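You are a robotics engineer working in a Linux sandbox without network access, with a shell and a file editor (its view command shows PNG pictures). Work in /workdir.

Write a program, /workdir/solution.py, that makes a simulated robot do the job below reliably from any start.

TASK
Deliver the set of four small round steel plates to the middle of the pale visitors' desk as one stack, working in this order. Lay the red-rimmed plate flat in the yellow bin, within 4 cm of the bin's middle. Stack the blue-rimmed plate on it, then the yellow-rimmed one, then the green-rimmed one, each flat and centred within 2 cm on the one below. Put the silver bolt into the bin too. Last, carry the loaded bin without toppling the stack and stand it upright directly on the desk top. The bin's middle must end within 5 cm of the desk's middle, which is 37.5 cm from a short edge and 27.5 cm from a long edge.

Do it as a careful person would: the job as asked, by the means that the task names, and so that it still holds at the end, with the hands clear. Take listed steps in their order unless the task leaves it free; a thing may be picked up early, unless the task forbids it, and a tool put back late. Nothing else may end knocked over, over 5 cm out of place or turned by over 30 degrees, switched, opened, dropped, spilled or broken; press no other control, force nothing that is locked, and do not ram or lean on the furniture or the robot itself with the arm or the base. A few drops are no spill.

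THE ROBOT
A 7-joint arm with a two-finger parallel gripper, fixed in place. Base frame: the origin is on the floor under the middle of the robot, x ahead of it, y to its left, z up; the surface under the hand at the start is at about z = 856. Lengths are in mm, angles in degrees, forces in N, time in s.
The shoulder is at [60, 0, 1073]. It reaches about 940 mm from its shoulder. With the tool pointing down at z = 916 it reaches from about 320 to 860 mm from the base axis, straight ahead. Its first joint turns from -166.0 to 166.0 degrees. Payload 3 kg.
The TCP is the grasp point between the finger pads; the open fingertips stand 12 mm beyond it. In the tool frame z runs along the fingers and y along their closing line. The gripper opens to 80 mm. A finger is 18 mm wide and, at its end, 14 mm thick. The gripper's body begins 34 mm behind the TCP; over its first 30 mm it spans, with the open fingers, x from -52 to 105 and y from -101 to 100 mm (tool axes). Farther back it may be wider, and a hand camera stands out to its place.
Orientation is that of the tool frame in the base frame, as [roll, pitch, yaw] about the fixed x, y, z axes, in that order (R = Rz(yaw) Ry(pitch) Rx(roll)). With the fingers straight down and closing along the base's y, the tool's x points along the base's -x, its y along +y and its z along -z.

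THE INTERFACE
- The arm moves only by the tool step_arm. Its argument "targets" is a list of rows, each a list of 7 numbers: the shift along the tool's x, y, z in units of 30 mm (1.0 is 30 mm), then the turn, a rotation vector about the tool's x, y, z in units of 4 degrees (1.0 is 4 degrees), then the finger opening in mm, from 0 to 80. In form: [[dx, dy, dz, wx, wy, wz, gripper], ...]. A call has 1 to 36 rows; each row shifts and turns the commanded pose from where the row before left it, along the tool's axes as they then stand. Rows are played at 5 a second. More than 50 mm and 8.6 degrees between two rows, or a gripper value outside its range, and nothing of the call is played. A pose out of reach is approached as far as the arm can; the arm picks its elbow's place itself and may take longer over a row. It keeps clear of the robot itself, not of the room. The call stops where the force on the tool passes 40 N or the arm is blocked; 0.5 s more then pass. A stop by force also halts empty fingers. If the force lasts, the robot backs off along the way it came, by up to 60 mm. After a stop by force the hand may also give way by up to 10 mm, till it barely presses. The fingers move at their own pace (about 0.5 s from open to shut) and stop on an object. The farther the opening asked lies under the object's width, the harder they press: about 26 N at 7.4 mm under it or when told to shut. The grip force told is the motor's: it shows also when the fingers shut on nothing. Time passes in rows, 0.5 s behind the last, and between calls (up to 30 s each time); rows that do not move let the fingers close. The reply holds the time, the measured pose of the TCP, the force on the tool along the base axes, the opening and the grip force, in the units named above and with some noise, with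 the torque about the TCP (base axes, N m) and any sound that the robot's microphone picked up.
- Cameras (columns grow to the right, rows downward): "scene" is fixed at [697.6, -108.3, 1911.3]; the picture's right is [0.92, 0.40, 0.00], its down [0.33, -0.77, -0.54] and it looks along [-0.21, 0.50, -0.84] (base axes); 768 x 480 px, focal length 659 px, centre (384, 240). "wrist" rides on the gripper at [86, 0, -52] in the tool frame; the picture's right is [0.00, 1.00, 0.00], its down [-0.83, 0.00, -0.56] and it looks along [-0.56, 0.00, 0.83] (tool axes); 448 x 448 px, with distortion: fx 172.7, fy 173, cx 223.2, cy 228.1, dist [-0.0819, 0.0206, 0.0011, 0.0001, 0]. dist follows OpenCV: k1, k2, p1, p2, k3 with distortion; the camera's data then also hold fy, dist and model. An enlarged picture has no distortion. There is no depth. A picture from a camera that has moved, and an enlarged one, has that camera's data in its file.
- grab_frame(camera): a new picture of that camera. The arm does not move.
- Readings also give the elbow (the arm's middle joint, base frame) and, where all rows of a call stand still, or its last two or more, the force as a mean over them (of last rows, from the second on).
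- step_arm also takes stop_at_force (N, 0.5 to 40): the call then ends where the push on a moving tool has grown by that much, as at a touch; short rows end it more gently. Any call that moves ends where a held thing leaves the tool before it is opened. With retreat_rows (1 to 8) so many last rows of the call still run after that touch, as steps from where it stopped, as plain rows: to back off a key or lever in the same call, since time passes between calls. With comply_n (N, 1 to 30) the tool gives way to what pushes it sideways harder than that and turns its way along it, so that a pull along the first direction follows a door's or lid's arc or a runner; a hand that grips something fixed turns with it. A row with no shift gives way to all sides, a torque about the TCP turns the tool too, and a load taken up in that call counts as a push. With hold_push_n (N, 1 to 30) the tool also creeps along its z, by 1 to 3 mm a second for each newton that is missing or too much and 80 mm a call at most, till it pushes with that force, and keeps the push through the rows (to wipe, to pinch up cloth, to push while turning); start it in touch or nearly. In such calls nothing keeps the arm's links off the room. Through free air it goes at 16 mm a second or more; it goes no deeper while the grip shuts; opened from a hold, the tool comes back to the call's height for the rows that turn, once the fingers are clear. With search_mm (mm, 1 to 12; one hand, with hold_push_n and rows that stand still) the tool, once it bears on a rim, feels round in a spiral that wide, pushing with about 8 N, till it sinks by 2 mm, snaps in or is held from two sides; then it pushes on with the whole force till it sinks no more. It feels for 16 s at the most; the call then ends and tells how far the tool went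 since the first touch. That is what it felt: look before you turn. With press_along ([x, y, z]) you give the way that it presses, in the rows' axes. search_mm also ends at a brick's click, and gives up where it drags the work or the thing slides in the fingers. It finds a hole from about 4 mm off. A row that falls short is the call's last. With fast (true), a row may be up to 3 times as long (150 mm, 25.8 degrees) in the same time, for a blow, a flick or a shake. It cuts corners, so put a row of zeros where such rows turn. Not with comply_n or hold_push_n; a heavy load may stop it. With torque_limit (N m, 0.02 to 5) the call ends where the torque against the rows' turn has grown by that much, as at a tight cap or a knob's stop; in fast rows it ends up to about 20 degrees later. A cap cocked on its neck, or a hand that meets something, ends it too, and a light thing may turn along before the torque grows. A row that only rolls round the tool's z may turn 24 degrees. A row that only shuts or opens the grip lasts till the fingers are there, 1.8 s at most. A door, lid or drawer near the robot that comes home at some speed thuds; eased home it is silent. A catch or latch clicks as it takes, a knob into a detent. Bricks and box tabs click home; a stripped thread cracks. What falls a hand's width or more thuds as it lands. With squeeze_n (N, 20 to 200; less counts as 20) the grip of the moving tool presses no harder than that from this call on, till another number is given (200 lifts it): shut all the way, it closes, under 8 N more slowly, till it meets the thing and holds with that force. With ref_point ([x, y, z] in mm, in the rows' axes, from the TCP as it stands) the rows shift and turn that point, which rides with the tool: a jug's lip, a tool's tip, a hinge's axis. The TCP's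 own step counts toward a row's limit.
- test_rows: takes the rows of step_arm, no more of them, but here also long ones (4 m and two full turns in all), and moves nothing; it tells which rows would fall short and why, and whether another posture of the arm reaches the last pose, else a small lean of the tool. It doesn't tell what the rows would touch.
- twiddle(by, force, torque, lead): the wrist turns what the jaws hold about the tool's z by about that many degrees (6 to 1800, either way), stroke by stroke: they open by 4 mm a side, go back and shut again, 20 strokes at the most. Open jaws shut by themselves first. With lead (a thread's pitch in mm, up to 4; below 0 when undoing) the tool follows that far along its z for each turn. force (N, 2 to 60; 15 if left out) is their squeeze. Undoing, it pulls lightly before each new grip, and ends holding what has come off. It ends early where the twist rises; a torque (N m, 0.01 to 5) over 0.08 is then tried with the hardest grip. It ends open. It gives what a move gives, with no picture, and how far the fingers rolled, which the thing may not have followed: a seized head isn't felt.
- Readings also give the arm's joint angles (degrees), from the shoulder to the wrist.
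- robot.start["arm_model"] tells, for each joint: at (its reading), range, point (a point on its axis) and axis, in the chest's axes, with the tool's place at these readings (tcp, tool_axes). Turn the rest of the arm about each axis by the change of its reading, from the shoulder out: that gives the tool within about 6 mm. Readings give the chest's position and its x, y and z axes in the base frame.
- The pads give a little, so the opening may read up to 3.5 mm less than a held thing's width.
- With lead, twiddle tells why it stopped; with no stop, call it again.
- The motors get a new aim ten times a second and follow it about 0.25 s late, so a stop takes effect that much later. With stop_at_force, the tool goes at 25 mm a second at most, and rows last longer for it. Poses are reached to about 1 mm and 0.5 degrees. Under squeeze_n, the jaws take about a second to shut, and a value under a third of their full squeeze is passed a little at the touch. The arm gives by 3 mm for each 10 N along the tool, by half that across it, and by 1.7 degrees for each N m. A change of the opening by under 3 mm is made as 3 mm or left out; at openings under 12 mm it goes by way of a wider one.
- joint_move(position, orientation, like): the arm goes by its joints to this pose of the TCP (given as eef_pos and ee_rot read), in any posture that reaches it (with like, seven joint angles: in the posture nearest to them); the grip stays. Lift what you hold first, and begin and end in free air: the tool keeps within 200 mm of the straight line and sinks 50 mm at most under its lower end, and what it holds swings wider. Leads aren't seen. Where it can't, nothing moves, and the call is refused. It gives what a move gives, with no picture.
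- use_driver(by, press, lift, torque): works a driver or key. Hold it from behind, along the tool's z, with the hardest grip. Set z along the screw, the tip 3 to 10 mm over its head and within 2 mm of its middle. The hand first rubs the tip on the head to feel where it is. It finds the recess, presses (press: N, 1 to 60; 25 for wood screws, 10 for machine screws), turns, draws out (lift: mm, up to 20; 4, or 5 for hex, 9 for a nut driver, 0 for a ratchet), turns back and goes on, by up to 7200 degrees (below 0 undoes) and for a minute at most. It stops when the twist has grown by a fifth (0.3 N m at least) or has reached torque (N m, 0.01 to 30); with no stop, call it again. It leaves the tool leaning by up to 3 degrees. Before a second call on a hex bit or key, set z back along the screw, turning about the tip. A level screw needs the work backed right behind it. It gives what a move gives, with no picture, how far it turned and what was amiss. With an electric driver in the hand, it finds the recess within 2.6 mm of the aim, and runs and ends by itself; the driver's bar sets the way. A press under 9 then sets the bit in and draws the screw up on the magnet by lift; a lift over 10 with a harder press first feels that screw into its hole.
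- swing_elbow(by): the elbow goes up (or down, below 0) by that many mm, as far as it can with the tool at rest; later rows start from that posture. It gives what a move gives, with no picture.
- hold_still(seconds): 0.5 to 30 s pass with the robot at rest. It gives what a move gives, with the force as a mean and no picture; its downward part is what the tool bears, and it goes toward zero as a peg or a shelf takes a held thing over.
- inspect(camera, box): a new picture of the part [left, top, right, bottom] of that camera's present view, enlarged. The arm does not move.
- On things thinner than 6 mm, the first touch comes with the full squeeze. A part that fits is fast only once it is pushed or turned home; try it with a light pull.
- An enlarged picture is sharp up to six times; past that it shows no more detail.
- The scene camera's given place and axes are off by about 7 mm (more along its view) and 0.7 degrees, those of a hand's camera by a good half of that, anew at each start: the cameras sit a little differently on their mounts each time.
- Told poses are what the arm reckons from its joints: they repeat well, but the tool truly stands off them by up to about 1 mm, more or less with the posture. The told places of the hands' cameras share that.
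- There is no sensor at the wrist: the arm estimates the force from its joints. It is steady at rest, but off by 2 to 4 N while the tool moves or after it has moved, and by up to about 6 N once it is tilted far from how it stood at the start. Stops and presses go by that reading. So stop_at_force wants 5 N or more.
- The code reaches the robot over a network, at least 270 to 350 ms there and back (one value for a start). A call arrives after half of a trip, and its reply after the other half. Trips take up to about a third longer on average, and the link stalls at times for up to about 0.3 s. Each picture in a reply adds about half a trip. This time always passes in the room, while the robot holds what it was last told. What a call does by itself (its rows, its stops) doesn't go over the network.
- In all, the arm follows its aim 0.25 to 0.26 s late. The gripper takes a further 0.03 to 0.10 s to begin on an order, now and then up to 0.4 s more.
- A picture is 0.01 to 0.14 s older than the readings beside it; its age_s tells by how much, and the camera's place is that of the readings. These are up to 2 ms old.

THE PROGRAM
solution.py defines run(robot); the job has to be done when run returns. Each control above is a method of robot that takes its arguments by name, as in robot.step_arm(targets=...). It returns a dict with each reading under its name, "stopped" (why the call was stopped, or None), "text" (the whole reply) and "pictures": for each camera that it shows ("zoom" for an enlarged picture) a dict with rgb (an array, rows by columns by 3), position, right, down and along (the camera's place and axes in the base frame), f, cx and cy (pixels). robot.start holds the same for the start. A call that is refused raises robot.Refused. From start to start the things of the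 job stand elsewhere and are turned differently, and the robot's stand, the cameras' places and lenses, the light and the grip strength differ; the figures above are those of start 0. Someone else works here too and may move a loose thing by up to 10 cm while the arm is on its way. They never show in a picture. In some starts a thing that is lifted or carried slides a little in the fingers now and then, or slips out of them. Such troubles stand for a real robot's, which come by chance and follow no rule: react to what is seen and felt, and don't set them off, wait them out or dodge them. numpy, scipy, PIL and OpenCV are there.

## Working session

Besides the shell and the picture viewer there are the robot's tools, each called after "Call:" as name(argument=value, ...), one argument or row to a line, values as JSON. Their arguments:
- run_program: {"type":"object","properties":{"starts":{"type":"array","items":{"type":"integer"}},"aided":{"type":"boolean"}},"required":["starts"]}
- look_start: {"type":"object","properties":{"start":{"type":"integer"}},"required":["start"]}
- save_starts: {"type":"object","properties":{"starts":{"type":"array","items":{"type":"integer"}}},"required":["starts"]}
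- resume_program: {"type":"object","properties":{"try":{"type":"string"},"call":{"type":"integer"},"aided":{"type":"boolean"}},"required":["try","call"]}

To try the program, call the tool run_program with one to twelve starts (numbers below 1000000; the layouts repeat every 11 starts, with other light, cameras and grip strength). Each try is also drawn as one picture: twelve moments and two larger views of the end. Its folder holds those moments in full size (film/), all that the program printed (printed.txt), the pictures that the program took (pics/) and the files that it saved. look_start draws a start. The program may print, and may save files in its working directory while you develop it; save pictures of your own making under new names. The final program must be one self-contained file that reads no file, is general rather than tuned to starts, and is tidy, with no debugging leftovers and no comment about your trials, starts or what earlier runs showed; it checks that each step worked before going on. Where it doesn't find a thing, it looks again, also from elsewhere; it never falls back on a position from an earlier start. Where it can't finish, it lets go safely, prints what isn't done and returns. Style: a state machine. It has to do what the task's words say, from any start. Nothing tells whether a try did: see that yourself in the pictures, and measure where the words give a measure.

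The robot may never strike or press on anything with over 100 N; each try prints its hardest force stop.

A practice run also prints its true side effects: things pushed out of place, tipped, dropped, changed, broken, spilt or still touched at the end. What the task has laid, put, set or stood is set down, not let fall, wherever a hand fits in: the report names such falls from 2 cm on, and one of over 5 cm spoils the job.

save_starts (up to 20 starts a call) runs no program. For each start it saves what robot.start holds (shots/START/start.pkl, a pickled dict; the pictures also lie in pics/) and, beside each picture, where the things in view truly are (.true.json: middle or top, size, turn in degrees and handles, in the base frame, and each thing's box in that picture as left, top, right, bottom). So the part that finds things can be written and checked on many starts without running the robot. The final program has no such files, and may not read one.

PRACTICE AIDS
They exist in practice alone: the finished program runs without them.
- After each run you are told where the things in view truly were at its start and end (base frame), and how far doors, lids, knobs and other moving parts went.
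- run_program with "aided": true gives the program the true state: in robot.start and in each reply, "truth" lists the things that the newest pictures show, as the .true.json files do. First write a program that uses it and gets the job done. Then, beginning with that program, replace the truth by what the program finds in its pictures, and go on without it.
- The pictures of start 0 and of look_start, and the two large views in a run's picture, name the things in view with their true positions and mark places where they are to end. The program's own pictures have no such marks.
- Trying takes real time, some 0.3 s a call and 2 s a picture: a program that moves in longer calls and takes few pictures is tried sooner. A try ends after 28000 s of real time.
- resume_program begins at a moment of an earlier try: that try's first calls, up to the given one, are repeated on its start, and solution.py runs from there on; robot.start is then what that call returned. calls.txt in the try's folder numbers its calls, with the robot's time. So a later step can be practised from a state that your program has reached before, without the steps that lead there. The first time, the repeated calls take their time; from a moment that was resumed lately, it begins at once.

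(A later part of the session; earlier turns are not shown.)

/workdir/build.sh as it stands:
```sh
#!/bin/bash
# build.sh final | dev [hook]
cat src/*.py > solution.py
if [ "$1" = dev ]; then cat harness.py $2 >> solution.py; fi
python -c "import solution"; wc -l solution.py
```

Call:
run_program(
  starts=[54,55,56,57,58,59,60,61,62,63,64,65],
  aided=true,
)

```text
start 54: the program ran to its end; ended at 283 s after 162 calls; force stops 0; side effects: none; picture: runs/035_start54/film.png
truly, at the start (base frame, mm): stop disc middle [356.0, 632.0, 862.0], turned 59.0 degrees; mill bin top [672.0, 337.0, 879.0], turned -45.0 degrees; stop disc middle [479.0, 391.0, 862.0], turned -97.0 degrees; stop disc middle [407.0, 175.0, 862.0], turned 128.0 degrees; stop disc middle [509.0, 198.0, 862.0], turned -51.0 degrees; bolt middle [417.0, 525.0, 865.0], turned 79.0 degrees; worn end mill bin middle [672.0, 337.0, 910.0], turned -45.0 degrees; visitor counter top [501.0, 484.0, 856.0], turned -64.0 degrees
truly, at the end (base frame, mm): stop disc middle [479.0, 481.0, 866.0], turned -21.0 degrees; mill bin top [506.0, 486.0, 860.0], turned -45.0 degrees; stop disc middle [479.0, 480.0, 878.0], turned -101.0 degrees; stop disc middle [480.0, 480.0, 890.0], turned 128.0 degrees; stop disc middle [479.0, 480.0, 902.0], turned -22.0 degrees; bolt middle [484.0, 422.0, 869.0], turned 134.0 degrees; worn end mill bin middle [506.0, 486.0, 891.0], turned -45.0 degrees; potted plant middle [245.0, 600.0, 933.0], turned -45.0 degrees; bench scale middle [659.0, 324.0, 865.0], turned -45.0 degrees; leaflet box middle [540.0, 745.0, 886.0], turned -64.0 degrees; bench scale tare button middle [637.0, 224.0, 875.0], slid to -0.0 (shut 0.0, open 2.0); bowl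 of dried flowers middle [289.0, 737.0, 911.0], turned -45.0 degrees
truly, parts that move: bench scale tare button slides from 0 (shut) to 2 (open) mm: 0.2 at the start, -0 to 2 on the way, -0 at the end
carry (red): stopped in row 18: slip
Done: the loaded bin stands at the desk's middle.
280 s ?red _red _blu _yel _gre _bol

start 55: the program ran to its end; ended at 229 s after 128 calls; force stops 0; side effects: none; picture: runs/035_start55/film.png
truly, at the start (base frame, mm): stop disc middle [349.0, 530.0, 862.0], turned -151.0 degrees; mill bin top [709.0, 371.0, 879.0], turned -45.0 degrees; stop disc middle [515.0, 582.0, 862.0], turned -4.0 degrees; stop disc middle [413.0, 246.0, 862.0], turned -5.0 degrees; stop disc middle [496.0, 282.0, 862.0], turned 147.0 degrees; bolt middle [431.0, 438.0, 865.0], turned 142.0 degrees; worn end mill bin middle [709.0, 371.0, 910.0], turned -45.0 degrees; visitor counter top [537.0, 519.0, 856.0], turned -64.0 degrees; bench scale tare button middle [674.0, 258.0, 875.0], slid to 0.2 (shut 0.0, open 2.0)
truly, at the end (base frame, mm): stop disc middle [511.0, 519.0, 866.0], turned 48.0 degrees; stop disc middle [511.0, 520.0, 878.0], turned -5.0 degrees; stop disc middle [510.0, 521.0, 890.0], turned -6.0 degrees; stop disc middle [511.0, 522.0, 902.0], turned 126.0 degrees; bolt middle [520.0, 463.0, 869.0], turned 133.0 degrees; worn end mill bin middle [539.0, 522.0, 891.0], turned -46.0 degrees; potted plant middle [282.0, 633.0, 933.0], turned -45.0 degrees; bench scale middle [696.0, 358.0, 865.0], turned -45.0 degrees; leaflet box middle [575.0, 780.0, 886.0], turned -64.0 degrees; bench scale tare button middle [674.0, 258.0, 875.0], slid to -0.0 (shut 0.0, open 2.0); bowl of dried flowers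 middle [325.0, 771.0, 911.0], turned -45.0 degrees
truly, parts that move: bench scale tare button slides from 0 (shut) to 2 (open) mm: 0.2 at the start, -0 to 2 on the way, -0 at the end
Done: the loaded bin stands at the desk's middle.
226 s _red _blu _yel _gre _bol

start 56: the program ran to its end; ended at 278 s after 152 calls; force stops 0; side effects: none; picture: runs/035_start56/film.png
truly, at the start (base frame, mm): stop disc middle [292.0, 520.0, 862.0], turned 52.0 degrees; mill bin top [668.0, 340.0, 879.0], turned -45.0 degrees; stop disc middle [553.0, 414.0, 862.0], turned 119.0 degrees; stop disc middle [371.0, 226.0, 862.0], turned -158.0 degrees; stop disc middle [453.0, 97.0, 862.0], turned 23.0 degrees; bolt middle [693.0, 614.0, 865.0], turned -90.0 degrees; worn end mill bin middle [669.0, 340.0, 910.0], turned -45.0 degrees; visitor counter top [501.0, 484.0, 856.0], turned -64.0 degrees; bench scale middle [655.0, 327.0, 865.0], turned -45.0 degrees
truly, at the end (base frame, mm): stop disc middle [475.0, 483.0, 866.0], turned 30.0 degrees; mill bin top [502.0, 486.0, 860.0], turned -46.0 degrees; stop disc middle [474.0, 484.0, 878.0], turned 110.0 degrees; stop disc middle [474.0, 485.0, 890.0], turned -160.0 degrees; stop disc middle [474.0, 486.0, 902.0], turned 22.0 degrees; bolt middle [482.0, 428.0, 869.0], turned 132.0 degrees; worn end mill bin middle [502.0, 486.0, 891.0], turned -46.0 degrees; visitor counter top [501.0, 484.0, 856.0], turned -64.0 degrees; potted plant middle [241.0, 603.0, 933.0], turned -45.0 degrees; bench scale middle [655.0, 327.0, 865.0], turned -45.0 degrees; leaflet box middle [540.0, 745.0, 886.0], turned -64.0 degrees; bench scale tare button middle [633.0, 228.0, 875.0], slid to -0.0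 (shut 0.0, open 2.0); bowl of dried flowers middle [285.0, 740.0, 911.0], turned -45.0 degrees
truly, parts that move: bench scale tare button slides from 0 (shut) to 2 (open) mm: 0.2 at the start, -0 to 2 on the way, -0 at the end
Done: the loaded bin stands at the desk's middle.
275 s _red _blu _yel _gre _bol _bol

start 57: the program ran to its end; ended at 279 s after 165 calls; force stops 0; side effects: none; picture: runs/035_start57/film.png
truly, at the start (base frame, mm): stop disc middle [584.0, 437.0, 862.0], turned -76.0 degrees; stop disc middle [501.0, 320.0, 862.0], turned -58.0 degrees; stop disc middle [436.0, 175.0, 862.0], turned -40.0 degrees; stop disc middle [402.0, 262.0, 862.0], turned 9.0 degrees; bolt middle [658.0, 529.0, 865.0], turned 106.0 degrees; worn end mill bin middle [724.0, 285.0, 910.0], turned -45.0 degrees; visitor counter top [501.0, 484.0, 856.0], turned -64.0 degrees; potted plant middle [296.0, 548.0, 933.0], turned -45.0 degrees; bowl of dried flowers middle [340.0, 685.0, 911.0], turned -45.0 degrees
truly, at the end (base frame, mm): stop disc middle [476.0, 487.0, 866.0], turned -72.0 degrees; stop disc middle [477.0, 488.0, 878.0], turned -72.0 degrees; stop disc middle [479.0, 488.0, 890.0], turned -44.0 degrees; stop disc middle [479.0, 489.0, 902.0], turned 5.0 degrees; bolt middle [482.0, 429.0, 869.0], turned 129.0 degrees; worn end mill bin middle [505.0, 487.0, 891.0], turned -50.0 degrees; potted plant middle [296.0, 548.0, 933.0], turned -45.0 degrees; bowl of dried flowers middle [340.0, 685.0, 911.0], turned -45.0 degrees; leaflet box middle [540.0, 745.0, 886.0], turned -64.0 degrees; bench scale middle [711.0, 272.0, 865.0], turned -45.0 degrees
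truly, parts that move: bench scale tare button slides from 0 (shut) to 2 (open) mm: 0.2 at the start, -0 to 2 on the way, -0 at the end
grip (bolt): the fingers are 0 mm apart
Done: the loaded bin stands at the desk's middle.
277 s _red _blu _yel _gre ?bol _bol

start 58: the program ran to its end; ended at 245 s after 144 calls; force stops 0; side effects: none; picture: runs/035_start58/film.png
truly, at the start (base frame, mm): stop disc middle [391.0, 353.0, 862.0], turned -22.0 degrees; mill bin top [750.0, 329.0, 879.0], turned -45.0 degrees; stop disc middle [482.0, 589.0, 862.0], turned 117.0 degrees; stop disc middle [499.0, 419.0, 862.0], turned -17.0 degrees; stop disc middle [464.0, 173.0, 862.0], turned -36.0 degrees; bolt middle [605.0, 419.0, 865.0], turned -131.0 degrees; worn end mill bin middle [751.0, 329.0, 910.0], turned -45.0 degrees; visitor counter top [537.0, 519.0, 856.0], turned -64.0 degrees; bench scale middle [737.0, 316.0, 865.0], turned -45.0 degrees
truly, at the end (base frame, mm): stop disc middle [515.0, 519.0, 866.0], turned -27.0 degrees; stop disc middle [516.0, 519.0, 878.0], turned 108.0 degrees; stop disc middle [516.0, 519.0, 890.0], turned -27.0 degrees; stop disc middle [516.0, 520.0, 902.0], turned -39.0 degrees; bolt middle [519.0, 462.0, 869.0], turned -51.0 degrees; worn end mill bin middle [541.0, 522.0, 891.0], turned -50.0 degrees; potted plant middle [323.0, 592.0, 933.0], turned -45.0 degrees; bowl of dried flowers middle [367.0, 729.0, 911.0], turned -45.0 degrees; leaflet box middle [575.0, 780.0, 886.0], turned -64.0 degrees; bench scale middle [737.0, 316.0, 865.0], turned -45.0 degrees
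truly, parts that move: bench scale tare button slides from 0 (shut) to 2 (open) mm: 0.2 at the start, -0 to 2 on the way, -0 at the end
Done: the loaded bin stands at the desk's middle.
242 s _red _blu _yel _gre _bol _bol

start 59: the program ran to its end; ended at 317 s after 185 calls; force stops 0; side effects: none; picture: runs/035_start59/film.png
truly, at the start (base frame, mm): stop disc middle [535.0, 456.0, 862.0], turned -110.0 degrees; mill bin top [669.0, 294.0, 879.0], turned -45.0 degrees; stop disc middle [470.0, 333.0, 862.0], turned 100.0 degrees; stop disc middle [351.0, 348.0, 862.0], turned 3.0 degrees; stop disc middle [470.0, 172.0, 862.0], turned -94.0 degrees; bolt middle [684.0, 489.0, 865.0], turned 77.0 degrees; worn end mill bin middle [669.0, 295.0, 910.0], turned -45.0 degrees; visitor counter top [501.0, 484.0, 856.0], turned -64.0 degrees
truly, at the end (base frame, mm): stop disc middle [478.0, 479.0, 866.0], turned -113.0 degrees; mill bin top [505.0, 485.0, 860.0], turned -45.0 degrees; stop disc middle [477.0, 479.0, 878.0], turned 100.0 degrees; stop disc middle [476.0, 478.0, 890.0], turned 3.0 degrees; stop disc middle [475.0, 477.0, 902.0], turned -95.0 degrees; bolt middle [487.0, 417.0, 869.0], turned 133.0 degrees; worn end mill bin middle [505.0, 485.0, 891.0], turned -45.0 degrees; visitor counter top [501.0, 484.0, 856.0], turned -64.0 degrees; potted plant middle [242.0, 556.0, 933.0], turned -45.0 degrees; bowl of dried flowers middle [286.0, 694.0, 911.0], turned -45.0 degrees; bench scale middle [656.0, 281.0, 865.0], turned -45.0 degrees; leaflet box middle [540.0, 745.0, 886.0], turned -64.0 degrees; bench scale tare button middle [634.0, 182.0, 875.0], slid to -0.0 (shut 0.0, open 2.0)
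truly, parts that move: bench scale tare button slides from 0 (shut) to 2 (open) mm: 0.2 at the start, -0 to 2 on the way, -0 at the end
carry (green): stopped in row 6: slip
Done: the loaded bin stands at the desk's middle.
314 s _red _blu _yel ?gre _gre _bol _bol

start 60: the program ran to its end; ended at 338 s after 195 calls; force stops 0; side effects: none; picture: runs/035_start60/film.png
truly, at the start (base frame, mm): stop disc middle [404.0, 520.0, 862.0], turned -50.0 degrees; mill bin top [669.0, 269.0, 879.0], turned -45.0 degrees; stop disc middle [427.0, 339.0, 862.0], turned -24.0 degrees; stop disc middle [470.0, 196.0, 862.0], turned 34.0 degrees; stop disc middle [447.0, 30.0, 862.0], turned 128.0 degrees; bolt middle [561.0, 545.0, 865.0], turned -177.0 degrees; worn end mill bin middle [669.0, 269.0, 910.0], turned -45.0 degrees; visitor counter top [501.0, 413.0, 856.0], turned -64.0 degrees; bench scale tare button middle [634.0, 156.0, 875.0], slid to 0.2 (shut 0.0, open 2.0); bench scale middle [656.0, 256.0, 865.0], turned -45.0 degrees
truly, at the end (base frame, mm): stop disc middle [477.0, 412.0, 866.0], turned -67.0 degrees; stop disc middle [477.0, 412.0, 878.0], turned -22.0 degrees; stop disc middle [476.0, 412.0, 890.0], turned 4.0 degrees; stop disc middle [477.0, 412.0, 902.0], turned 129.0 degrees; bolt middle [488.0, 354.0, 869.0], turned 133.0 degrees; worn end mill bin middle [504.0, 417.0, 891.0], turned -45.0 degrees; potted plant middle [243.0, 531.0, 933.0], turned -45.0 degrees; bench scale middle [656.0, 256.0, 865.0], turned -45.0 degrees; bench scale tare button middle [634.0, 156.0, 875.0], slid to -0.0 (shut 0.0, open 2.0); leaflet box middle [540.0, 674.0, 886.0], turned -64.0 degrees; bowl of dried flowers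 middle [286.0, 669.0, 911.0], turned -45.0 degrees
truly, parts that move: bench scale tare button slides from 0 (shut) to 2 (open) mm: 0.2 at the start, -0 to 2 on the way, -0 at the end
carry (yellow): stopped in row 5: slip
carry (bolt): stopped in row 10: slip
Done: the loaded bin stands at the desk's middle.
334 s _red _blu ?yel _yel _gre ?bol _bol

start 61: the program ran to its end; ended at 261 s after 151 calls; force stops 0; side effects: none; picture: runs/035_start61/film.png
truly, at the start (base frame, mm): stop disc middle [270.0, 317.0, 862.0], turned -131.0 degrees; mill bin top [631.0, 256.0, 879.0], turned -45.0 degrees; stop disc middle [404.0, 612.0, 862.0], turned -63.0 degrees; stop disc middle [423.0, 91.0, 862.0], turned -69.0 degrees; stop disc middle [387.0, 288.0, 862.0], turned -44.0 degrees; bolt middle [692.0, 531.0, 865.0], turned -115.0 degrees; worn end mill bin middle [631.0, 256.0, 910.0], turned -45.0 degrees; visitor counter top [466.0, 448.0, 856.0], turned -64.0 degrees; bench scale tare button middle [596.0, 144.0, 875.0], slid to 0.2 (shut 0.0, open 2.0); bench scale middle [618.0, 243.0, 865.0], turned -45.0 degrees
truly, at the end (base frame, mm): stop disc middle [440.0, 447.0, 866.0], turned -135.0 degrees; stop disc middle [439.0, 447.0, 878.0], turned -123.0 degrees; stop disc middle [439.0, 447.0, 890.0], turned -68.0 degrees; stop disc middle [438.0, 446.0, 902.0], turned -44.0 degrees; bolt middle [448.0, 386.0, 869.0], turned -46.0 degrees; worn end mill bin middle [469.0, 452.0, 891.0], turned -45.0 degrees; potted plant middle [204.0, 518.0, 933.0], turned -45.0 degrees; bowl of dried flowers middle [248.0, 655.0, 911.0], turned -45.0 degrees; bench scale middle [618.0, 243.0, 865.0], turned -45.0 degrees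; leaflet box middle [505.0, 709.0, 886.0], turned -64.0 degrees; bench scale tare button middle [596.0, 144.0, 875.0], slid to -0.0 (shut 0.0, open 2.0)
truly, parts that move: bench scale tare button slides from 0 (shut) to 2 (open) mm: 0.2 at the start, -0 to 2 on the way, -0 at the end
Done: the loaded bin stands at the desk's middle.
258 s _red _blu _yel _gre _bol _bol

start 62: the program ran to its end; ended at 237 s after 130 calls; force stops 0; side effects: none; picture: runs/035_start62/film.png
truly, at the start (base frame, mm): stop disc middle [411.0, 418.0, 862.0], turned 141.0 degrees; mill bin top [659.0, 284.0, 879.0], turned -45.0 degrees; stop disc middle [501.0, 534.0, 862.0], turned 56.0 degrees; stop disc middle [414.0, 266.0, 862.0], turned 27.0 degrees; stop disc middle [484.0, 181.0, 862.0], turned -127.0 degrees; bolt middle [484.0, 403.0, 865.0], turned -141.0 degrees; worn end mill bin middle [659.0, 285.0, 910.0], turned -45.0 degrees; visitor counter top [501.0, 484.0, 856.0], turned -64.0 degrees
truly, at the end (base frame, mm): stop disc middle [478.0, 482.0, 866.0], turned 141.0 degrees; mill bin top [505.0, 487.0, 860.0], turned -45.0 degrees; stop disc middle [478.0, 482.0, 878.0], turned 57.0 degrees; stop disc middle [478.0, 481.0, 890.0], turned 23.0 degrees; stop disc middle [477.0, 483.0, 902.0], turned -177.0 degrees; bolt middle [487.0, 428.0, 869.0], turned 134.0 degrees; worn end mill bin middle [505.0, 487.0, 891.0], turned -45.0 degrees; potted plant middle [233.0, 547.0, 933.0], turned -45.0 degrees; bowl of dried flowers middle [276.0, 684.0, 911.0], turned -45.0 degrees; bench scale middle [646.0, 272.0, 865.0], turned -45.0 degrees; leaflet box middle [540.0, 745.0, 886.0], turned -64.0 degrees; bench scale tare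 button middle [624.0, 172.0, 875.0], slid to -0.0 (shut 0.0, open 2.0)
truly, parts that move: bench scale tare button slides from 0 (shut) to 2 (open) mm: 0.2 at the start, -0 to 2 on the way, -0 at the end
Done: the loaded bin stands at the desk's middle.
234 s _red _blu _yel _gre _bol

start 63: the program ran to its end; ended at 289 s after 163 calls; force stops 0; side effects: none; picture: runs/035_start63/film.png
truly, at the start (base frame, mm): stop disc middle [515.0, 320.0, 862.0], turned -85.0 degrees; mill bin top [756.0, 253.0, 879.0], turned -45.0 degrees; stop disc middle [612.0, 561.0, 862.0], turned -145.0 degrees; stop disc middle [401.0, 248.0, 862.0], turned -24.0 degrees; stop disc middle [581.0, 172.0, 862.0], turned -78.0 degrees; bolt middle [707.0, 567.0, 865.0], turned 153.0 degrees; worn end mill bin middle [756.0, 253.0, 910.0], turned -45.0 degrees; visitor counter top [537.0, 448.0, 856.0], turned -64.0 degrees; potted plant middle [329.0, 515.0, 933.0], turned -45.0 degrees
truly, at the end (base frame, mm): stop disc middle [515.0, 448.0, 866.0], turned -89.0 degrees; mill bin top [543.0, 450.0, 860.0], turned -50.0 degrees; stop disc middle [515.0, 448.0, 878.0], turned -145.0 degrees; stop disc middle [515.0, 447.0, 890.0], turned -28.0 degrees; stop disc middle [515.0, 446.0, 902.0], turned -133.0 degrees; bolt middle [522.0, 389.0, 869.0], turned 129.0 degrees; worn end mill bin middle [543.0, 450.0, 891.0], turned -50.0 degrees; visitor counter top [537.0, 448.0, 856.0], turned -64.0 degrees; potted plant middle [329.0, 515.0, 933.0], turned -45.0 degrees; bowl of dried flowers middle [373.0, 653.0, 911.0], turned -45.0 degrees; leaflet box middle [575.0, 709.0, 886.0], turned -64.0 degrees; bench scale middle [743.0, 240.0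, 865.0], turned -45.0 degrees; bench scale tare button middle [721.0, 140.0, 875.0], slid to -0.0 (shut 0.0, open 2.0)
truly, parts that move: bench scale tare button slides from 0 (shut) to 2 (open) mm: 0.2 at the start, -0 to 2 on the way, -0 at the end
Done: the loaded bin stands at the desk's middle.
286 s _red _blu _blu _yel _gre _bol _bol

start 64: the program ran to its end; ended at 223 s after 127 calls; force stops 0; side effects: none; picture: runs/035_start64/film.png
truly, at the start (base frame, mm): stop disc middle [582.0, 564.0, 862.0], turned -107.0 degrees; stop disc middle [436.0, 518.0, 862.0], turned 132.0 degrees; stop disc middle [420.0, 222.0, 862.0], turned -63.0 degrees; stop disc middle [396.0, 338.0, 862.0], turned 72.0 degrees; bolt middle [514.0, 616.0, 865.0], turned 105.0 degrees; worn end mill bin middle [728.0, 352.0, 910.0], turned -45.0 degrees; visitor counter top [501.0, 554.0, 856.0], turned -64.0 degrees; potted plant middle [301.0, 614.0, 933.0], turned -45.0 degrees; bowl of dried flowers middle [344.0, 752.0, 911.0], turned -45.0 degrees
truly, at the end (base frame, mm): stop disc middle [478.0, 553.0, 866.0], turned -118.0 degrees; mill bin top [507.0, 555.0, 860.0], turned -50.0 degrees; stop disc middle [478.0, 552.0, 878.0], turned 97.0 degrees; stop disc middle [477.0, 552.0, 890.0], turned -73.0 degrees; stop disc middle [476.0, 552.0, 902.0], turned 61.0 degrees; bolt middle [480.0, 492.0, 869.0], turned 129.0 degrees; worn end mill bin middle [507.0, 555.0, 891.0], turned -50.0 degrees; potted plant middle [301.0, 614.0, 933.0], turned -45.0 degrees; bowl of dried flowers middle [344.0, 752.0, 911.0], turned -45.0 degrees; leaflet box middle [540.0, 815.0, 886.0], turned -64.0 degrees; bench scale middle [715.0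, 339.0, 865.0], turned -45.0 degrees
truly, parts that move: bench scale tare button slides from 0 (shut) to 2 (open) mm: 0.2 at the start, -0 to 2 on the way, -0 at the end
Done: the loaded bin stands at the desk's middle.
220 s _red _blu _yel _gre _bol

start 65: the program ran to its end; ended at 222 s after 127 calls; force stops 0; side effects: none; picture: runs/035_start65/film.png
truly, at the start (base frame, mm): stop disc middle [356.0, 632.0, 862.0], turned 59.0 degrees; mill bin top [672.0, 337.0, 879.0], turned -45.0 degrees; stop disc middle [479.0, 391.0, 862.0], turned -97.0 degrees; stop disc middle [407.0, 175.0, 862.0], turned 128.0 degrees; stop disc middle [509.0, 198.0, 862.0], turned -51.0 degrees; bolt middle [417.0, 525.0, 865.0], turned 79.0 degrees; worn end mill bin middle [672.0, 337.0, 910.0], turned -45.0 degrees; visitor counter top [501.0, 484.0, 856.0], turned -64.0 degrees; bench scale tare button middle [637.0, 224.0, 875.0], slid to 0.2 (shut 0.0, open 2.0); potted plant middle [244.0, 600.0, 933.0], turned -45.0 degrees; bench scale middle [659.0, 324.0, 865.0], turned -45.0 degrees
truly, at the end (base frame, mm): stop disc middle [477.0, 481.0, 866.0], turned -142.0 degrees; mill bin top [504.0, 486.0, 860.0], turned -46.0 degrees; stop disc middle [478.0, 482.0, 878.0], turned -102.0 degrees; stop disc middle [479.0, 483.0, 890.0], turned 128.0 degrees; stop disc middle [480.0, 483.0, 902.0], turned -22.0 degrees; bolt middle [487.0, 425.0, 869.0], turned 133.0 degrees; worn end mill bin middle [504.0, 486.0, 891.0], turned -46.0 degrees; visitor counter top [501.0, 484.0, 856.0], turned -64.0 degrees; potted plant middle [244.0, 600.0, 933.0], turned -45.0 degrees; bench scale middle [659.0, 324.0, 865.0], turned -45.0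 degrees; leaflet box middle [540.0, 745.0, 886.0], turned -64.0 degrees; bench scale tare button middle [637.0, 224.0, 875.0], slid to -0.0 (shut 0.0, open 2.0); bowl of dried flowers middle [288.0, 737.0, 911.0], turned -45.0 degrees
truly, parts that move: bench scale tare button slides from 0 (shut) to 2 (open) mm: 0.2 at the start, -0 to 2 on the way, -0 at the end
Done: the loaded bin stands at the desk's middle.
219 s _red _blu _yel _gre _bol
```

```bash
cd /workdir; grep -n -A22 "approach bolt" runs/035_start57/notes.txt | head -60 | cut -c1-170; echo; grep -v "fit_\|best_fit" runs/035_start63/notes.txt | sed -n 8,26p | cut -c1-150; grep -n "bolt" runs/035_start57/notes.txt | head -5
```

```text
67: 141.2 call 89 approach bolt pose [672, 257, 1056, 180, 0, 225] gap 79.6
68-    fit_bolt ([657.1, 530.3, 856.0], 108, 0.0)
69- 150.1 call 93 grip bolt pose [658, 531, 893, 180, 15, 288] gap 51.6
70-  TROUBLE the fingers are 0 mm apart at [657, 530, 874, 180, 15, 288]
71- 153.4 call 95 recover bolt pose [657, 530, 874, 180, 15, 288] gap 0.0
72- 156.8 call 97 search bolt pose [649, 523, 1056, 180, 15, 288] gap 12.0
73-    bolt_guesses [[550.0, 693.0, 856.0], [580.0, 707.0, 856.0], [604.0, 499.0, 856.0], [522.0, 682.0, 856.0]]
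74-    fit_bolt None
75-    fit_bolt None
76-    fit_bolt None
77-    fit_bolt None
78-    fit_bolt ([599.1, 497.9, 856.0], 114, 0.0)
79- 197.3 call 121 inspect bolt pose [578, 475, 1056, 180, 0, 223] gap 79.6
80-    fit_bin (2, ([724.7, 286.2, 873.0], 45, 0.8), 893)
81-    fit_bin (2, ([727.7, 288.8, 856.0], 40, 0.0), 184)
82-    fit_bin (2, ([723.7, 286.1, 875.0], 45, 0.0), 883)
83-    best_fit ('green', 2, ([697.4, 286.8, 914.3], 0, 1.7), 149.0)
84-    best_fit ('yellow', 2, ([696.0, 285.2, 903.0], 0, 0.0), 26.0)
85-    best_fit ('blue', 2, ([696.4, 284.7, 891.0], 0, 0.0), 16.0)
86-    best_fit ('red', 2, ([694.9, 283.7, 879.0], 0, 0.0), 21.0)
87- 206.2 call 127 decide bolt pose [671, 257, 1057, 180, 0, 225] gap 79.6
88: 206.2 call 127 approach bolt pose [671, 257, 1057, 180, 0, 225] gap 79.6
89-    fit_bolt ([599.6, 499.6, 856.0], 114, 0.0)
90- 214.6 call 131 grip bolt pose [600, 501, 891, 180, 0, 294] gap 51.6
91- 218.1 call 133 carry bolt pose [600, 500, 870, 180, 0, 294] gap 8.4
92- 224.6 call 134 set_down bolt pose [706, 225, 919, 180, 0, 315] gap 8.4
93- 228.1 call 136 inspect bolt pose [705, 225, 894, 180, 0, 315] gap 16.4
94-    fit_bin (2, ([724.7, 286.2, 873.0], 45, 0.6), 912)
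95-    fit_bin (2, ([726.6, 289.0, 856.0], 41, 0.0), 176)
96-    fit_bin (2, ([723.7, 286.0, 875.0], 45, 0.0), 899)
97-    best_fit ('green', 2, ([697.5, 286.8, 913.8], 0, 1.6), 153.0)
98-    best_fit ('yellow', 2, ([696.0, 285.2, 903.0], 0, 0.0), 26.0)
99-    best_fit ('blue', 2, ([696.3, 284.6, 891.0], 0, 0.0), 17.0)
100-    best_fit ('red', 2, ([695.0, 283.6, 879.0], 0, 0.0), 18.0)
101-    fit_bolt ([705.9, 225.3, 879.0], 132, 0.0)
102- 239.8 call 145 decide bolt pose [672, 257, 1057, 180, 0, 225] gap 79.6
103- 239.8 call 145 grip_bin bin pose [672, 257, 1057, 180, 0, 225] gap 79.6
104-    fit_bin (1, ([723.3, 286.4, 875.0], 45, 0.0), 744)
105- 251.5 call 151 carry_bin bin pose [660, 325, 930, 181, 0, 225] gap 3.2
106- 267.5 call 156 inspect bin pose [447, 529, 954, 178, 0, 220] gap 19.8
107-    fit_bin (2, ([506.0, 488.5, 854.3], 40, 0.1), 895)
108-    fit_bin (2, ([505.4, 488.4, 856.0], 40, 0.0), 899)
109-    fit_bin (2, ([499.5, 480.3, 875.0], 44, 0.0), 235)
110-    best_fit ('green', 2, ([479.7, 490.0, 895.8], 0, 1.0), 141.0)

  44.0 call 25 carry red pose [514, 319, 876, 180, 0, 135] gap 39.2
  49.5 call 26 set_down red pose [729, 248, 909, 180, 0, 135] gap 39.2
  52.1 call 28 inspect red pose [729, 247, 898, 180, 0, 136] gap 48.0
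  60.0 call 35 decide red pose [706, 222, 1055, 180, 0, 225] gap 80.0
  60.0 call 35 approach blue pose [706, 222, 1055, 180, 0, 225] gap 80.0
  68.2 call 41 grip blue pose [612, 560, 890, 180, 12, 246] gap 54.0
  72.1 call 43 carry blue pose [612, 561, 878, 180, 12, 245] gap 36.4
  74.1 call 44 set_down blue pose [554, 484, 896, 180, 12, 245] gap 36.4
  77.7 call 46 inspect blue pose [554, 484, 878, 180, 12, 245] gap 48.4
  88.0 call 53 decide blue pose [705, 222, 1056, 180, 0, 225] gap 80.0
  88.0 call 53 approach blue pose [705, 222, 1056, 180, 0, 225] gap 80.0
  97.0 call 59 grip blue pose [556, 484, 890, 180, 0, 135] gap 54.0
 100.9 call 61 carry blue pose [556, 484, 875, 180, 0, 135] gap 39.2
 107.2 call 62 set_down blue pose [729, 247, 921, 180, 0, 135] gap 39.2
 110.2 call 64 inspect blue pose [730, 247, 910, 180, 0, 135] gap 48.0
 117.5 call 71 decide blue pose [705, 222, 1055, 180, 0, 226] gap 80.0
 117.5 call 71 approach yellow pose [705, 222, 1055, 180, 0, 226] gap 80.0
 126.5 call 77 grip yellow pose [401, 248, 888, 180, 0, 135] gap 54.0
 130.6 call 79 carry yellow pose [402, 248, 876, 180, 0, 135] gap 36.4
14:    bolt_guesses [[656.0, 527.0, 856.0], [547.0, 694.0, 856.0], [488.0, 774.0, 856.0], [645.0, 555.0, 856.0]]
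15:    fit_bolt ([657.1, 528.8, 856.0], 108, 0.0)
67: 141.2 call 89 approach bolt pose [672, 257, 1056, 180, 0, 225] gap 79.6
68:    fit_bolt ([657.1, 530.3, 856.0], 108, 0.0)
69: 150.1 call 93 grip bolt pose [658, 531, 893, 180, 15, 288] gap 51.6
```

View /workdir/runs/035_start57/film.png

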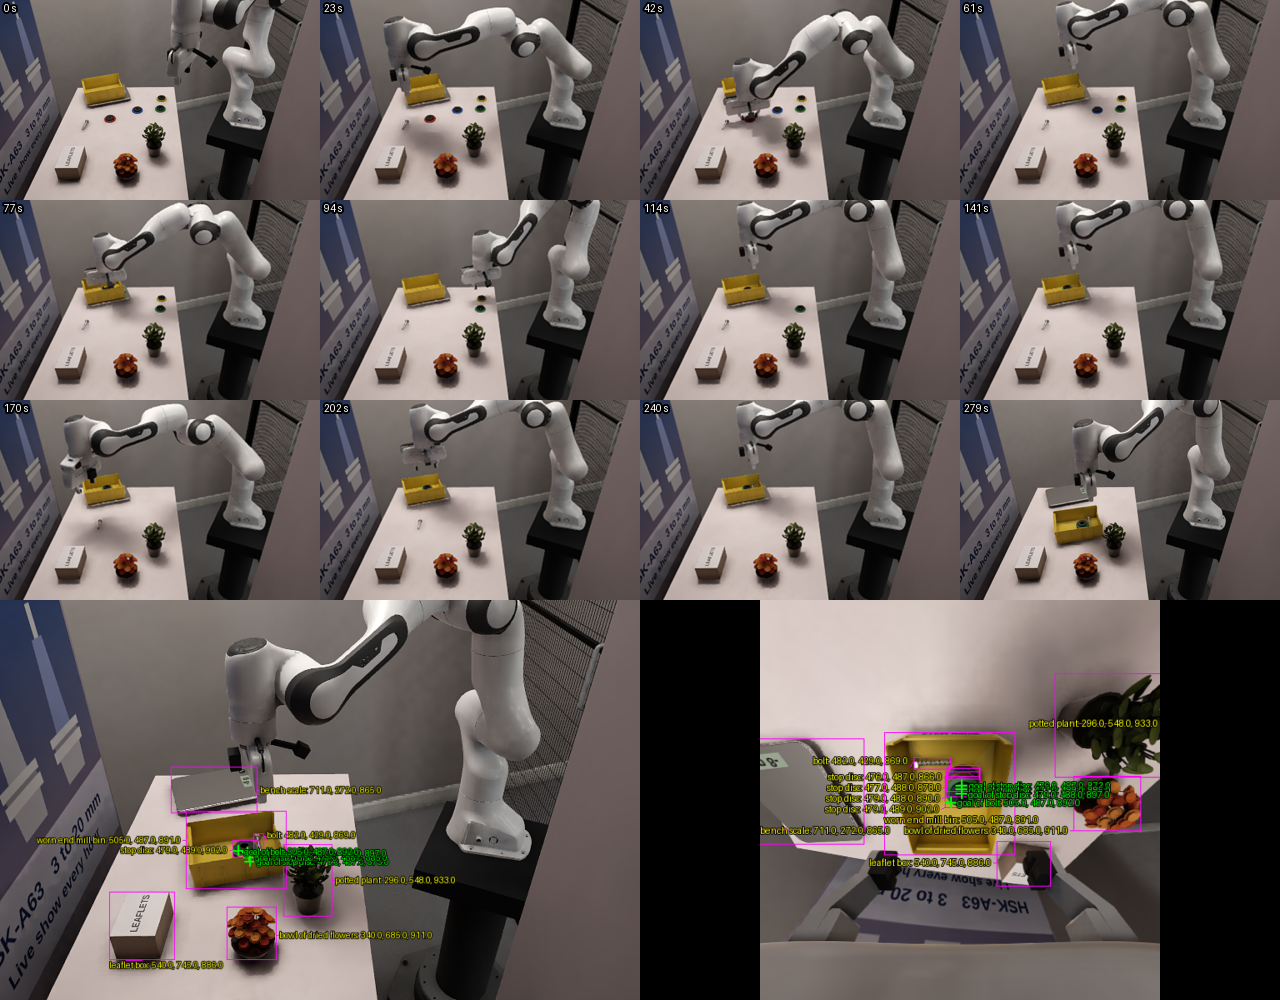

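```bash
cd /workdir; sed -i "s/^DROPS = .*/import random; DROPS = tuple(random.sample(['red', 'blue', 'yellow', 'green', 'green', 'yellow', 'bolt'], 2))/; s/^ZONE = .*/ZONE = (-125, -45)/" hook_drop.py; head -4 hook_drop.py; ./build.sh dev hook_drop.py
```

```text
import random; DROPS = tuple(random.sample(['red', 'blue', 'yellow', 'green', 'green', 'yellow', 'bolt'], 2))
ZONE = (-125, -45)
def HOOK(job):
1530 solution.py
```

Call:
run_program(
  starts=[22,23,24,25,26,28,30,31],
  aided=true,
)

```text
start 22: the program ran to its end; ended at 612 s after 340 calls; force stops 0; side effects: none; picture: runs/036_start22/film.png
truly, at the start (base frame, mm): stop disc middle [349.0, 530.0, 862.0], turned -151.0 degrees; mill bin top [709.0, 371.0, 879.0], turned -45.0 degrees; stop disc middle [515.0, 582.0, 862.0], turned -4.0 degrees; stop disc middle [413.0, 246.0, 862.0], turned -5.0 degrees; stop disc middle [496.0, 282.0, 862.0], turned 147.0 degrees; bolt middle [431.0, 438.0, 865.0], turned 142.0 degrees; worn end mill bin middle [709.0, 371.0, 910.0], turned -45.0 degrees; visitor counter top [537.0, 519.0, 856.0], turned -64.0 degrees; potted plant middle [282.0, 633.0, 933.0], turned -45.0 degrees
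truly, at the end (base frame, mm): stop disc middle [515.0, 518.0, 866.0], turned 62.0 degrees; mill bin top [540.0, 520.0, 860.0], turned -45.0 degrees; stop disc middle [516.0, 521.0, 878.0], turned -1.0 degrees; stop disc middle [516.0, 522.0, 890.0], turned -23.0 degrees; stop disc middle [515.0, 522.0, 902.0], turned 42.0 degrees; bolt middle [522.0, 460.0, 869.0], turned 134.0 degrees; worn end mill bin middle [540.0, 520.0, 891.0], turned -45.0 degrees; visitor counter top [537.0, 519.0, 856.0], turned -64.0 degrees; potted plant middle [282.0, 633.0, 933.0], turned -45.0 degrees; bench scale middle [696.0, 358.0, 865.0], turned -45.0 degrees; leaflet box middle [575.0, 780.0, 886.0], turned -64.0 degrees; bench scale tare button middle [674.0, 258.0, 875.0], slid to -0.0 (shut 0.0, open 2.0); bowl of dried flowers middle [325.0, 771.0, 911.0], turned -45.0 degrees
truly, parts that move: bench scale tare button slides from 0 (shut) to 2 (open) mm: 0.2 at the start, -0 to 2 on the way, -0 at the end
approach (blue): it isn't where it was
yellow@-75 -> s-22,16,9/0 s-22,19,21/0 s-62,16,21/32 s-214,86,-13/0
green@-123 -> s-20,17,9/0 s-17,18,21/0 s-16,19,33/0 s-183,18,-13/0
Done: the loaded bin stands at the desk's middle.
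609 s _red ?blu _blu ?yel ~yel ?yel ~yel ?yel ~yel ?yel _yel _yel ?gre _gre _bol

start 23: the program ran to its end; ended at 699 s after 387 calls; force stops 0; side effects: bolt was let fall 3 cm into its place; picture: runs/036_start23/film.png
truly, at the start (base frame, mm): stop disc middle [292.0, 520.0, 862.0], turned 52.0 degrees; mill bin top [668.0, 340.0, 879.0], turned -45.0 degrees; stop disc middle [553.0, 414.0, 862.0], turned 119.0 degrees; stop disc middle [371.0, 226.0, 862.0], turned -158.0 degrees; stop disc middle [453.0, 97.0, 862.0], turned 23.0 degrees; bolt middle [693.0, 614.0, 865.0], turned -90.0 degrees; worn end mill bin middle [669.0, 340.0, 910.0], turned -45.0 degrees; visitor counter top [501.0, 484.0, 856.0], turned -64.0 degrees; potted plant middle [241.0, 603.0, 933.0], turned -45.0 degrees
truly, at the end (base frame, mm): stop disc middle [507.0, 468.0, 866.0], turned 42.0 degrees; mill bin top [506.0, 486.0, 860.0], turned -44.0 degrees; stop disc middle [511.0, 470.0, 878.0], turned 125.0 degrees; stop disc middle [511.0, 469.0, 890.0], turned -150.0 degrees; stop disc middle [511.0, 470.0, 902.0], turned 23.0 degrees; bolt middle [449.0, 470.0, 869.0], turned 133.0 degrees; worn end mill bin middle [506.0, 486.0, 891.0], turned -44.0 degrees; visitor counter top [501.0, 484.0, 856.0], turned -64.0 degrees; potted plant middle [241.0, 603.0, 933.0], turned -45.0 degrees; bench scale middle [655.0, 327.0, 865.0], turned -45.0 degrees; bench scale tare button middle [634.0, 228.0, 875.0], slid to -0.0 (shut 0.0, open 2.0); leaflet box middle [540.0, 745.0, 886.0], turned -64.0 degrees; bowl of dried flowers middle [285.0, 740.0, 911.0], turned -45.0 degrees
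truly, parts that move: bench scale tare button slides from 0 (shut) to 2 (open) mm: 0.2 at the start, -0 to 2 on the way, -0 at the end
yellow@-62 -> s-23,17,9/0 s-22,18,21/0 s-62,18,21/32 b210,178,-10/0
bolt@-68 -> s-12,-13,9/0 s-8,-14,21/0 s-8,-15,33/0 s-8,-15,45/0 b-52,29,12/0
Done: the loaded bin stands at the desk's middle.
696 s _red _red _blu ?yel ~yel ?yel ~yel ?yel ~yel ?yel ~yel ?yel _yel _gre _bol ?bol ?bol

start 24: the program ran to its end; ended at 534 s after 294 calls; force stops 0; side effects: none; picture: runs/036_start24/film.png
truly, at the start (base frame, mm): stop disc middle [584.0, 437.0, 862.0], turned -76.0 degrees; mill bin top [723.0, 285.0, 879.0], turned -45.0 degrees; stop disc middle [501.0, 321.0, 862.0], turned -58.0 degrees; stop disc middle [436.0, 175.0, 862.0], turned -40.0 degrees; stop disc middle [402.0, 262.0, 862.0], turned 9.0 degrees; bolt middle [657.0, 529.0, 865.0], turned 106.0 degrees; worn end mill bin middle [724.0, 286.0, 910.0], turned -45.0 degrees; visitor counter top [501.0, 484.0, 856.0], turned -64.0 degrees; potted plant middle [296.0, 548.0, 933.0], turned -45.0 degrees; bowl of dried flowers middle [340.0, 685.0, 911.0], turned -45.0 degrees
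truly, at the end (base frame, mm): stop disc middle [481.0, 487.0, 866.0], turned -64.0 degrees; mill bin top [504.0, 485.0, 860.0], turned -50.0 degrees; stop disc middle [479.0, 487.0, 878.0], turned -83.0 degrees; stop disc middle [478.0, 488.0, 890.0], turned -44.0 degrees; stop disc middle [476.0, 487.0, 902.0], turned 2.0 degrees; bolt middle [478.0, 427.0, 869.0], turned 128.0 degrees; worn end mill bin middle [504.0, 485.0, 891.0], turned -50.0 degrees; visitor counter top [501.0, 484.0, 856.0], turned -64.0 degrees; potted plant middle [296.0, 548.0, 933.0], turned -45.0 degrees; bowl of dried flowers middle [340.0, 685.0, 911.0], turned -45.0 degrees; leaflet box middle [540.0, 745.0, 886.0], turned -64.0 degrees; bench scale middle [710.0, 272.0, 865.0], turned -45.0 degrees; bench scale tare button middle [688.0, 173.0, 875.0], slid to -0.0 (shut 0.0, open 2.0)
truly, parts that move: bench scale tare button slides from 0 (shut) to 2 (open) mm: 0.2 at the start, -0 to 0.8 on the way, -0 at the end
blue@-89 -> s-18,16,9/0 s-65,-6,9/0
carry (yellow): stopped in row 8: slip
Done: the loaded bin stands at the desk's middle.
531 s _red ?blu ~blu ?blu ~blu ?blu _blu _blu ?yel _yel _gre _bol _bol

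start 25: the program ran to its end; ended at 1100 s after 637 calls; force stops 0; side effects: none; picture: runs/036_start25/film.png
truly, at the start (base frame, mm): stop disc middle [391.0, 353.0, 862.0], turned -22.0 degrees; mill bin top [750.0, 329.0, 879.0], turned -45.0 degrees; stop disc middle [482.0, 589.0, 862.0], turned 117.0 degrees; stop disc middle [499.0, 419.0, 862.0], turned -17.0 degrees; stop disc middle [464.0, 173.0, 862.0], turned -36.0 degrees; bolt middle [605.0, 419.0, 865.0], turned -131.0 degrees; worn end mill bin middle [751.0, 329.0, 910.0], turned -45.0 degrees; visitor counter top [537.0, 519.0, 856.0], turned -64.0 degrees; potted plant middle [323.0, 592.0, 933.0], turned -45.0 degrees; bowl of dried flowers middle [367.0, 729.0, 911.0], turned -45.0 degrees
truly, at the end (base frame, mm): stop disc middle [516.0, 517.0, 866.0], turned -28.0 degrees; mill bin top [539.0, 522.0, 860.0], turned -50.0 degrees; stop disc middle [515.0, 517.0, 878.0], turned 136.0 degrees; stop disc middle [510.0, 524.0, 890.0], turned -72.0 degrees; stop disc middle [506.0, 529.0, 902.0], turned -40.0 degrees; bolt middle [519.0, 462.0, 869.0], turned -41.0 degrees; worn end mill bin middle [539.0, 522.0, 891.0], turned -50.0 degrees; potted plant middle [323.0, 592.0, 933.0], turned -45.0 degrees; bowl of dried flowers middle [367.0, 729.0, 911.0], turned -45.0 degrees; leaflet box middle [575.0, 780.0, 886.0], turned -64.0 degrees; bench scale middle [737.0, 316.0, 865.0], turned -45.0 degrees; bench scale tare button middle [716.0, 216.0, 875.0], slid to -0.0 (shut 0.0, open 2.0)
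truly, parts that move: bench scale tare button slides from 0 (shut) to 2 (open) mm: 0.2 at the start, -0 to 2 on the way, -0 at the end
blue@-59 -> s-23,15,9/0 s-59,-1,16/16 b-40,165,-10/0
yellow@-49 -> s-22,14,9/0 s-21,16,21/0 s-67,16,18/22 b-40,165,-10/0
carry (blue): stopped in row 13: slip
carry (yellow): stopped in row 11: slip
carry (green): stopped in row 7: slip
carry_bin (bin): the arm fell short of its aim
Done: the loaded bin stands at the desk's middle.
1097 s _red ?blu ~blu ?blu ~blu ?blu _blu _blu ?yel ~yel ?yel ?blu ~blu ?yel ?blu ?blu _yel _blu ~red ?red _red _blu ?yel _yel ?gre _gre _bol _bol surveybin

start 26: the program ran to its end; ended at 773 s after 419 calls; force stops 0; side effects: none; picture: runs/036_start26/film.png
truly, at the start (base frame, mm): stop disc middle [535.0, 456.0, 862.0], turned -110.0 degrees; mill bin top [669.0, 294.0, 879.0], turned -45.0 degrees; stop disc middle [470.0, 333.0, 862.0], turned 100.0 degrees; stop disc middle [351.0, 348.0, 862.0], turned 3.0 degrees; stop disc middle [470.0, 172.0, 862.0], turned -94.0 degrees; bolt middle [684.0, 489.0, 865.0], turned 77.0 degrees; worn end mill bin middle [669.0, 295.0, 910.0], turned -45.0 degrees; visitor counter top [501.0, 484.0, 856.0], turned -64.0 degrees; potted plant middle [242.0, 556.0, 933.0], turned -45.0 degrees; bowl of dried flowers middle [286.0, 694.0, 911.0], turned -45.0 degrees
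truly, at the end (base frame, mm): stop disc middle [478.0, 481.0, 866.0], turned -112.0 degrees; mill bin top [505.0, 486.0, 860.0], turned -44.0 degrees; stop disc middle [478.0, 482.0, 878.0], turned 68.0 degrees; stop disc middle [478.0, 483.0, 890.0], turned 3.0 degrees; stop disc middle [477.0, 483.0, 902.0], turned 24.0 degrees; bolt middle [487.0, 426.0, 869.0], turned 134.0 degrees; worn end mill bin middle [505.0, 486.0, 891.0], turned -44.0 degrees; visitor counter top [501.0, 484.0, 856.0], turned -64.0 degrees; potted plant middle [242.0, 556.0, 933.0], turned -45.0 degrees; bowl of dried flowers middle [286.0, 694.0, 911.0], turned -45.0 degrees; bench scale middle [656.0, 281.0, 865.0], turned -45.0 degrees; leaflet box middle [540.0, 745.0, 886.0], turned -64.0 degrees; bench scale tare button middle [634.0, 182.0, 875.0], slid to -0.0 (shut 0.0, open 2.0)
truly, parts that move: bench scale tare button slides from 0 (shut) to 2 (open) mm: 0.2 at the start, -0 to 2 on the way, -0 at the end
carry (blue): stopped in row 6: slip
carry (blue): stopped in row 9: slip
green@-61 -> s-22,16,9/0 s-22,18,21/0 s-22,18,33/0 s-69,8,9/180 b148,129,-10/0
carry (bolt): stopped in row 6: slip
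Done: the loaded bin stands at the desk's middle.
770 s _red ?blu ?blu _blu _yel ?gre ~gre ?gre ~gre ?gre ~gre ?gre _gre turn_overgre ?gre _gre ?bol _bol _bol

start 28: the program ran to its end; ended at 568 s after 305 calls; force stops 0; side effects: none; picture: runs/036_start28/film.png
truly, at the start (base frame, mm): stop disc middle [270.0, 317.0, 862.0], turned -131.0 degrees; mill bin top [631.0, 256.0, 879.0], turned -45.0 degrees; stop disc middle [404.0, 612.0, 862.0], turned -63.0 degrees; stop disc middle [423.0, 91.0, 862.0], turned -69.0 degrees; stop disc middle [387.0, 288.0, 862.0], turned -44.0 degrees; bolt middle [692.0, 531.0, 865.0], turned -115.0 degrees; worn end mill bin middle [631.0, 256.0, 910.0], turned -45.0 degrees; visitor counter top [466.0, 448.0, 856.0], turned -64.0 degrees; bench scale tare button middle [596.0, 144.0, 875.0], slid to 0.2 (shut 0.0, open 2.0); bench scale middle [618.0, 243.0, 865.0], turned -45.0 degrees
truly, at the end (base frame, mm): stop disc middle [472.0, 431.0, 866.0], turned -140.0 degrees; mill bin top [470.0, 451.0, 860.0], turned -45.0 degrees; stop disc middle [474.0, 434.0, 878.0], turned -125.0 degrees; stop disc middle [474.0, 435.0, 890.0], turned -150.0 degrees; stop disc middle [473.0, 435.0, 902.0], turned -44.0 degrees; bolt middle [412.0, 436.0, 869.0], turned -45.0 degrees; worn end mill bin middle [470.0, 451.0, 891.0], turned -45.0 degrees; potted plant middle [204.0, 518.0, 933.0], turned -45.0 degrees; bowl of dried flowers middle [248.0, 655.0, 911.0], turned -45.0 degrees; bench scale middle [618.0, 243.0, 865.0], turned -45.0 degrees; leaflet box middle [505.0, 709.0, 886.0], turned -64.0 degrees; bench scale tare button middle [596.0, 144.0, 875.0], slid to -0.0 (shut 0.0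, open 2.0)
truly, parts that move: bench scale tare button slides from 0 (shut) to 2 (open) mm: 0.2 at the start, -0 to 2 on the way, -0 at the end
yellow@-50 -> s-24,16,9/0 s-24,16,21/0 s-65,19,21/30 s-149,195,-13/0
Done: the loaded bin stands at the desk's middle.
564 s _red _blu ?yel ~yel ?yel ~yel ?yel ~yel ?yel ~yel ?yel _yel _gre _bol _bol

start 30: the program ran to its end; ended at 708 s after 375 calls; force stops 0; side effects: none; picture: runs/036_start30/film.png
truly, at the start (base frame, mm): stop disc middle [515.0, 320.0, 862.0], turned -85.0 degrees; mill bin top [756.0, 253.0, 879.0], turned -45.0 degrees; stop disc middle [611.0, 561.0, 862.0], turned -145.0 degrees; stop disc middle [401.0, 248.0, 862.0], turned -24.0 degrees; stop disc middle [580.0, 172.0, 862.0], turned -78.0 degrees; bolt middle [707.0, 567.0, 865.0], turned 153.0 degrees; worn end mill bin middle [756.0, 253.0, 910.0], turned -45.0 degrees; visitor counter top [536.0, 448.0, 856.0], turned -64.0 degrees
truly, at the end (base frame, mm): stop disc middle [518.0, 451.0, 866.0], turned -84.0 degrees; mill bin top [540.0, 448.0, 860.0], turned -49.0 degrees; stop disc middle [516.0, 450.0, 878.0], turned -164.0 degrees; stop disc middle [516.0, 449.0, 890.0], turned -53.0 degrees; stop disc middle [514.0, 449.0, 902.0], turned -129.0 degrees; bolt middle [517.0, 388.0, 869.0], turned 129.0 degrees; worn end mill bin middle [540.0, 448.0, 891.0], turned -49.0 degrees; visitor counter top [536.0, 448.0, 856.0], turned -64.0 degrees; potted plant middle [294.0, 520.0, 933.0], turned -47.0 degrees; bowl of dried flowers middle [372.0, 653.0, 911.0], turned -45.0 degrees; leaflet box middle [575.0, 710.0, 886.0], turned -64.0 degrees; bench scale middle [743.0, 240.0, 865.0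], turned -45.0 degrees; bench scale tare button middle [721.0, 140.0, 875.0], slid to -0.0 (shut 0.0, open 2.0)
truly, parts that move: bench scale tare button slides from 0 (shut) to 2 (open) mm: 0.2 at the start, -0 to 2 on the way, -0 at the end
yellow@-110 -> s-23,16,9/0 s-24,17,21/0 s-147,1,-5/152 s-180,66,-13/0
turn_over (yellow): stopped in row 4: the arm was blocked (forearm on something outside)
green@-93 -> s-23,16,9/0 s-24,17,21/0 s-25,16,33/0 s-73,12,26/43
Done: the loaded bin stands at the desk's middle.
705 s _red _blu ?yel _yel turn_overyel ?yel _yel turn_overyel ?yel _yel ?gre ~gre ?gre ~gre ?gre _gre _gre _bol _bol

start 31: the program ran to its end; ended at 389 s after 225 calls; force stops 0; side effects: bolt was let fall 4 cm into its place; picture: runs/036_start31/film.png
truly, at the start (base frame, mm): stop disc middle [582.0, 564.0, 862.0], turned -107.0 degrees; mill bin top [728.0, 352.0, 879.0], turned -45.0 degrees; stop disc middle [436.0, 518.0, 862.0], turned 132.0 degrees; stop disc middle [420.0, 222.0, 862.0], turned -63.0 degrees; stop disc middle [396.0, 338.0, 862.0], turned 72.0 degrees; bolt middle [514.0, 616.0, 865.0], turned 105.0 degrees; worn end mill bin middle [728.0, 352.0, 910.0], turned -45.0 degrees; visitor counter top [501.0, 554.0, 856.0], turned -64.0 degrees
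truly, at the end (base frame, mm): stop disc middle [478.0, 556.0, 866.0], turned -96.0 degrees; mill bin top [505.0, 559.0, 860.0], turned -49.0 degrees; stop disc middle [478.0, 555.0, 878.0], turned 98.0 degrees; stop disc middle [478.0, 554.0, 890.0], turned -72.0 degrees; stop disc middle [478.0, 554.0, 902.0], turned 63.0 degrees; bolt middle [482.0, 495.0, 869.0], turned 129.0 degrees; worn end mill bin middle [505.0, 559.0, 891.0], turned -49.0 degrees; visitor counter top [501.0, 554.0, 856.0], turned -64.0 degrees; potted plant middle [301.0, 614.0, 933.0], turned -45.0 degrees; bowl of dried flowers middle [344.0, 752.0, 911.0], turned -45.0 degrees; leaflet box middle [540.0, 815.0, 886.0], turned -64.0 degrees; bench scale middle [715.0, 339.0, 865.0], turned -45.0 degrees
truly, parts that move: bench scale tare button slides from 0 (shut) to 2 (open) mm: 0.2 at the start, -0 to 0.2 on the way, -0 at the end
red@-72 -> s-61,16,9/0
bolt@-58 -> s-23,16,9/0 s-24,15,21/0 s-25,14,33/0 s-25,14,45/0 b-60,-34,12/0
Done: the loaded bin stands at the desk's middle.
386 s ?red ~red ?red _red _blu _yel _gre ?bol ?bol
```

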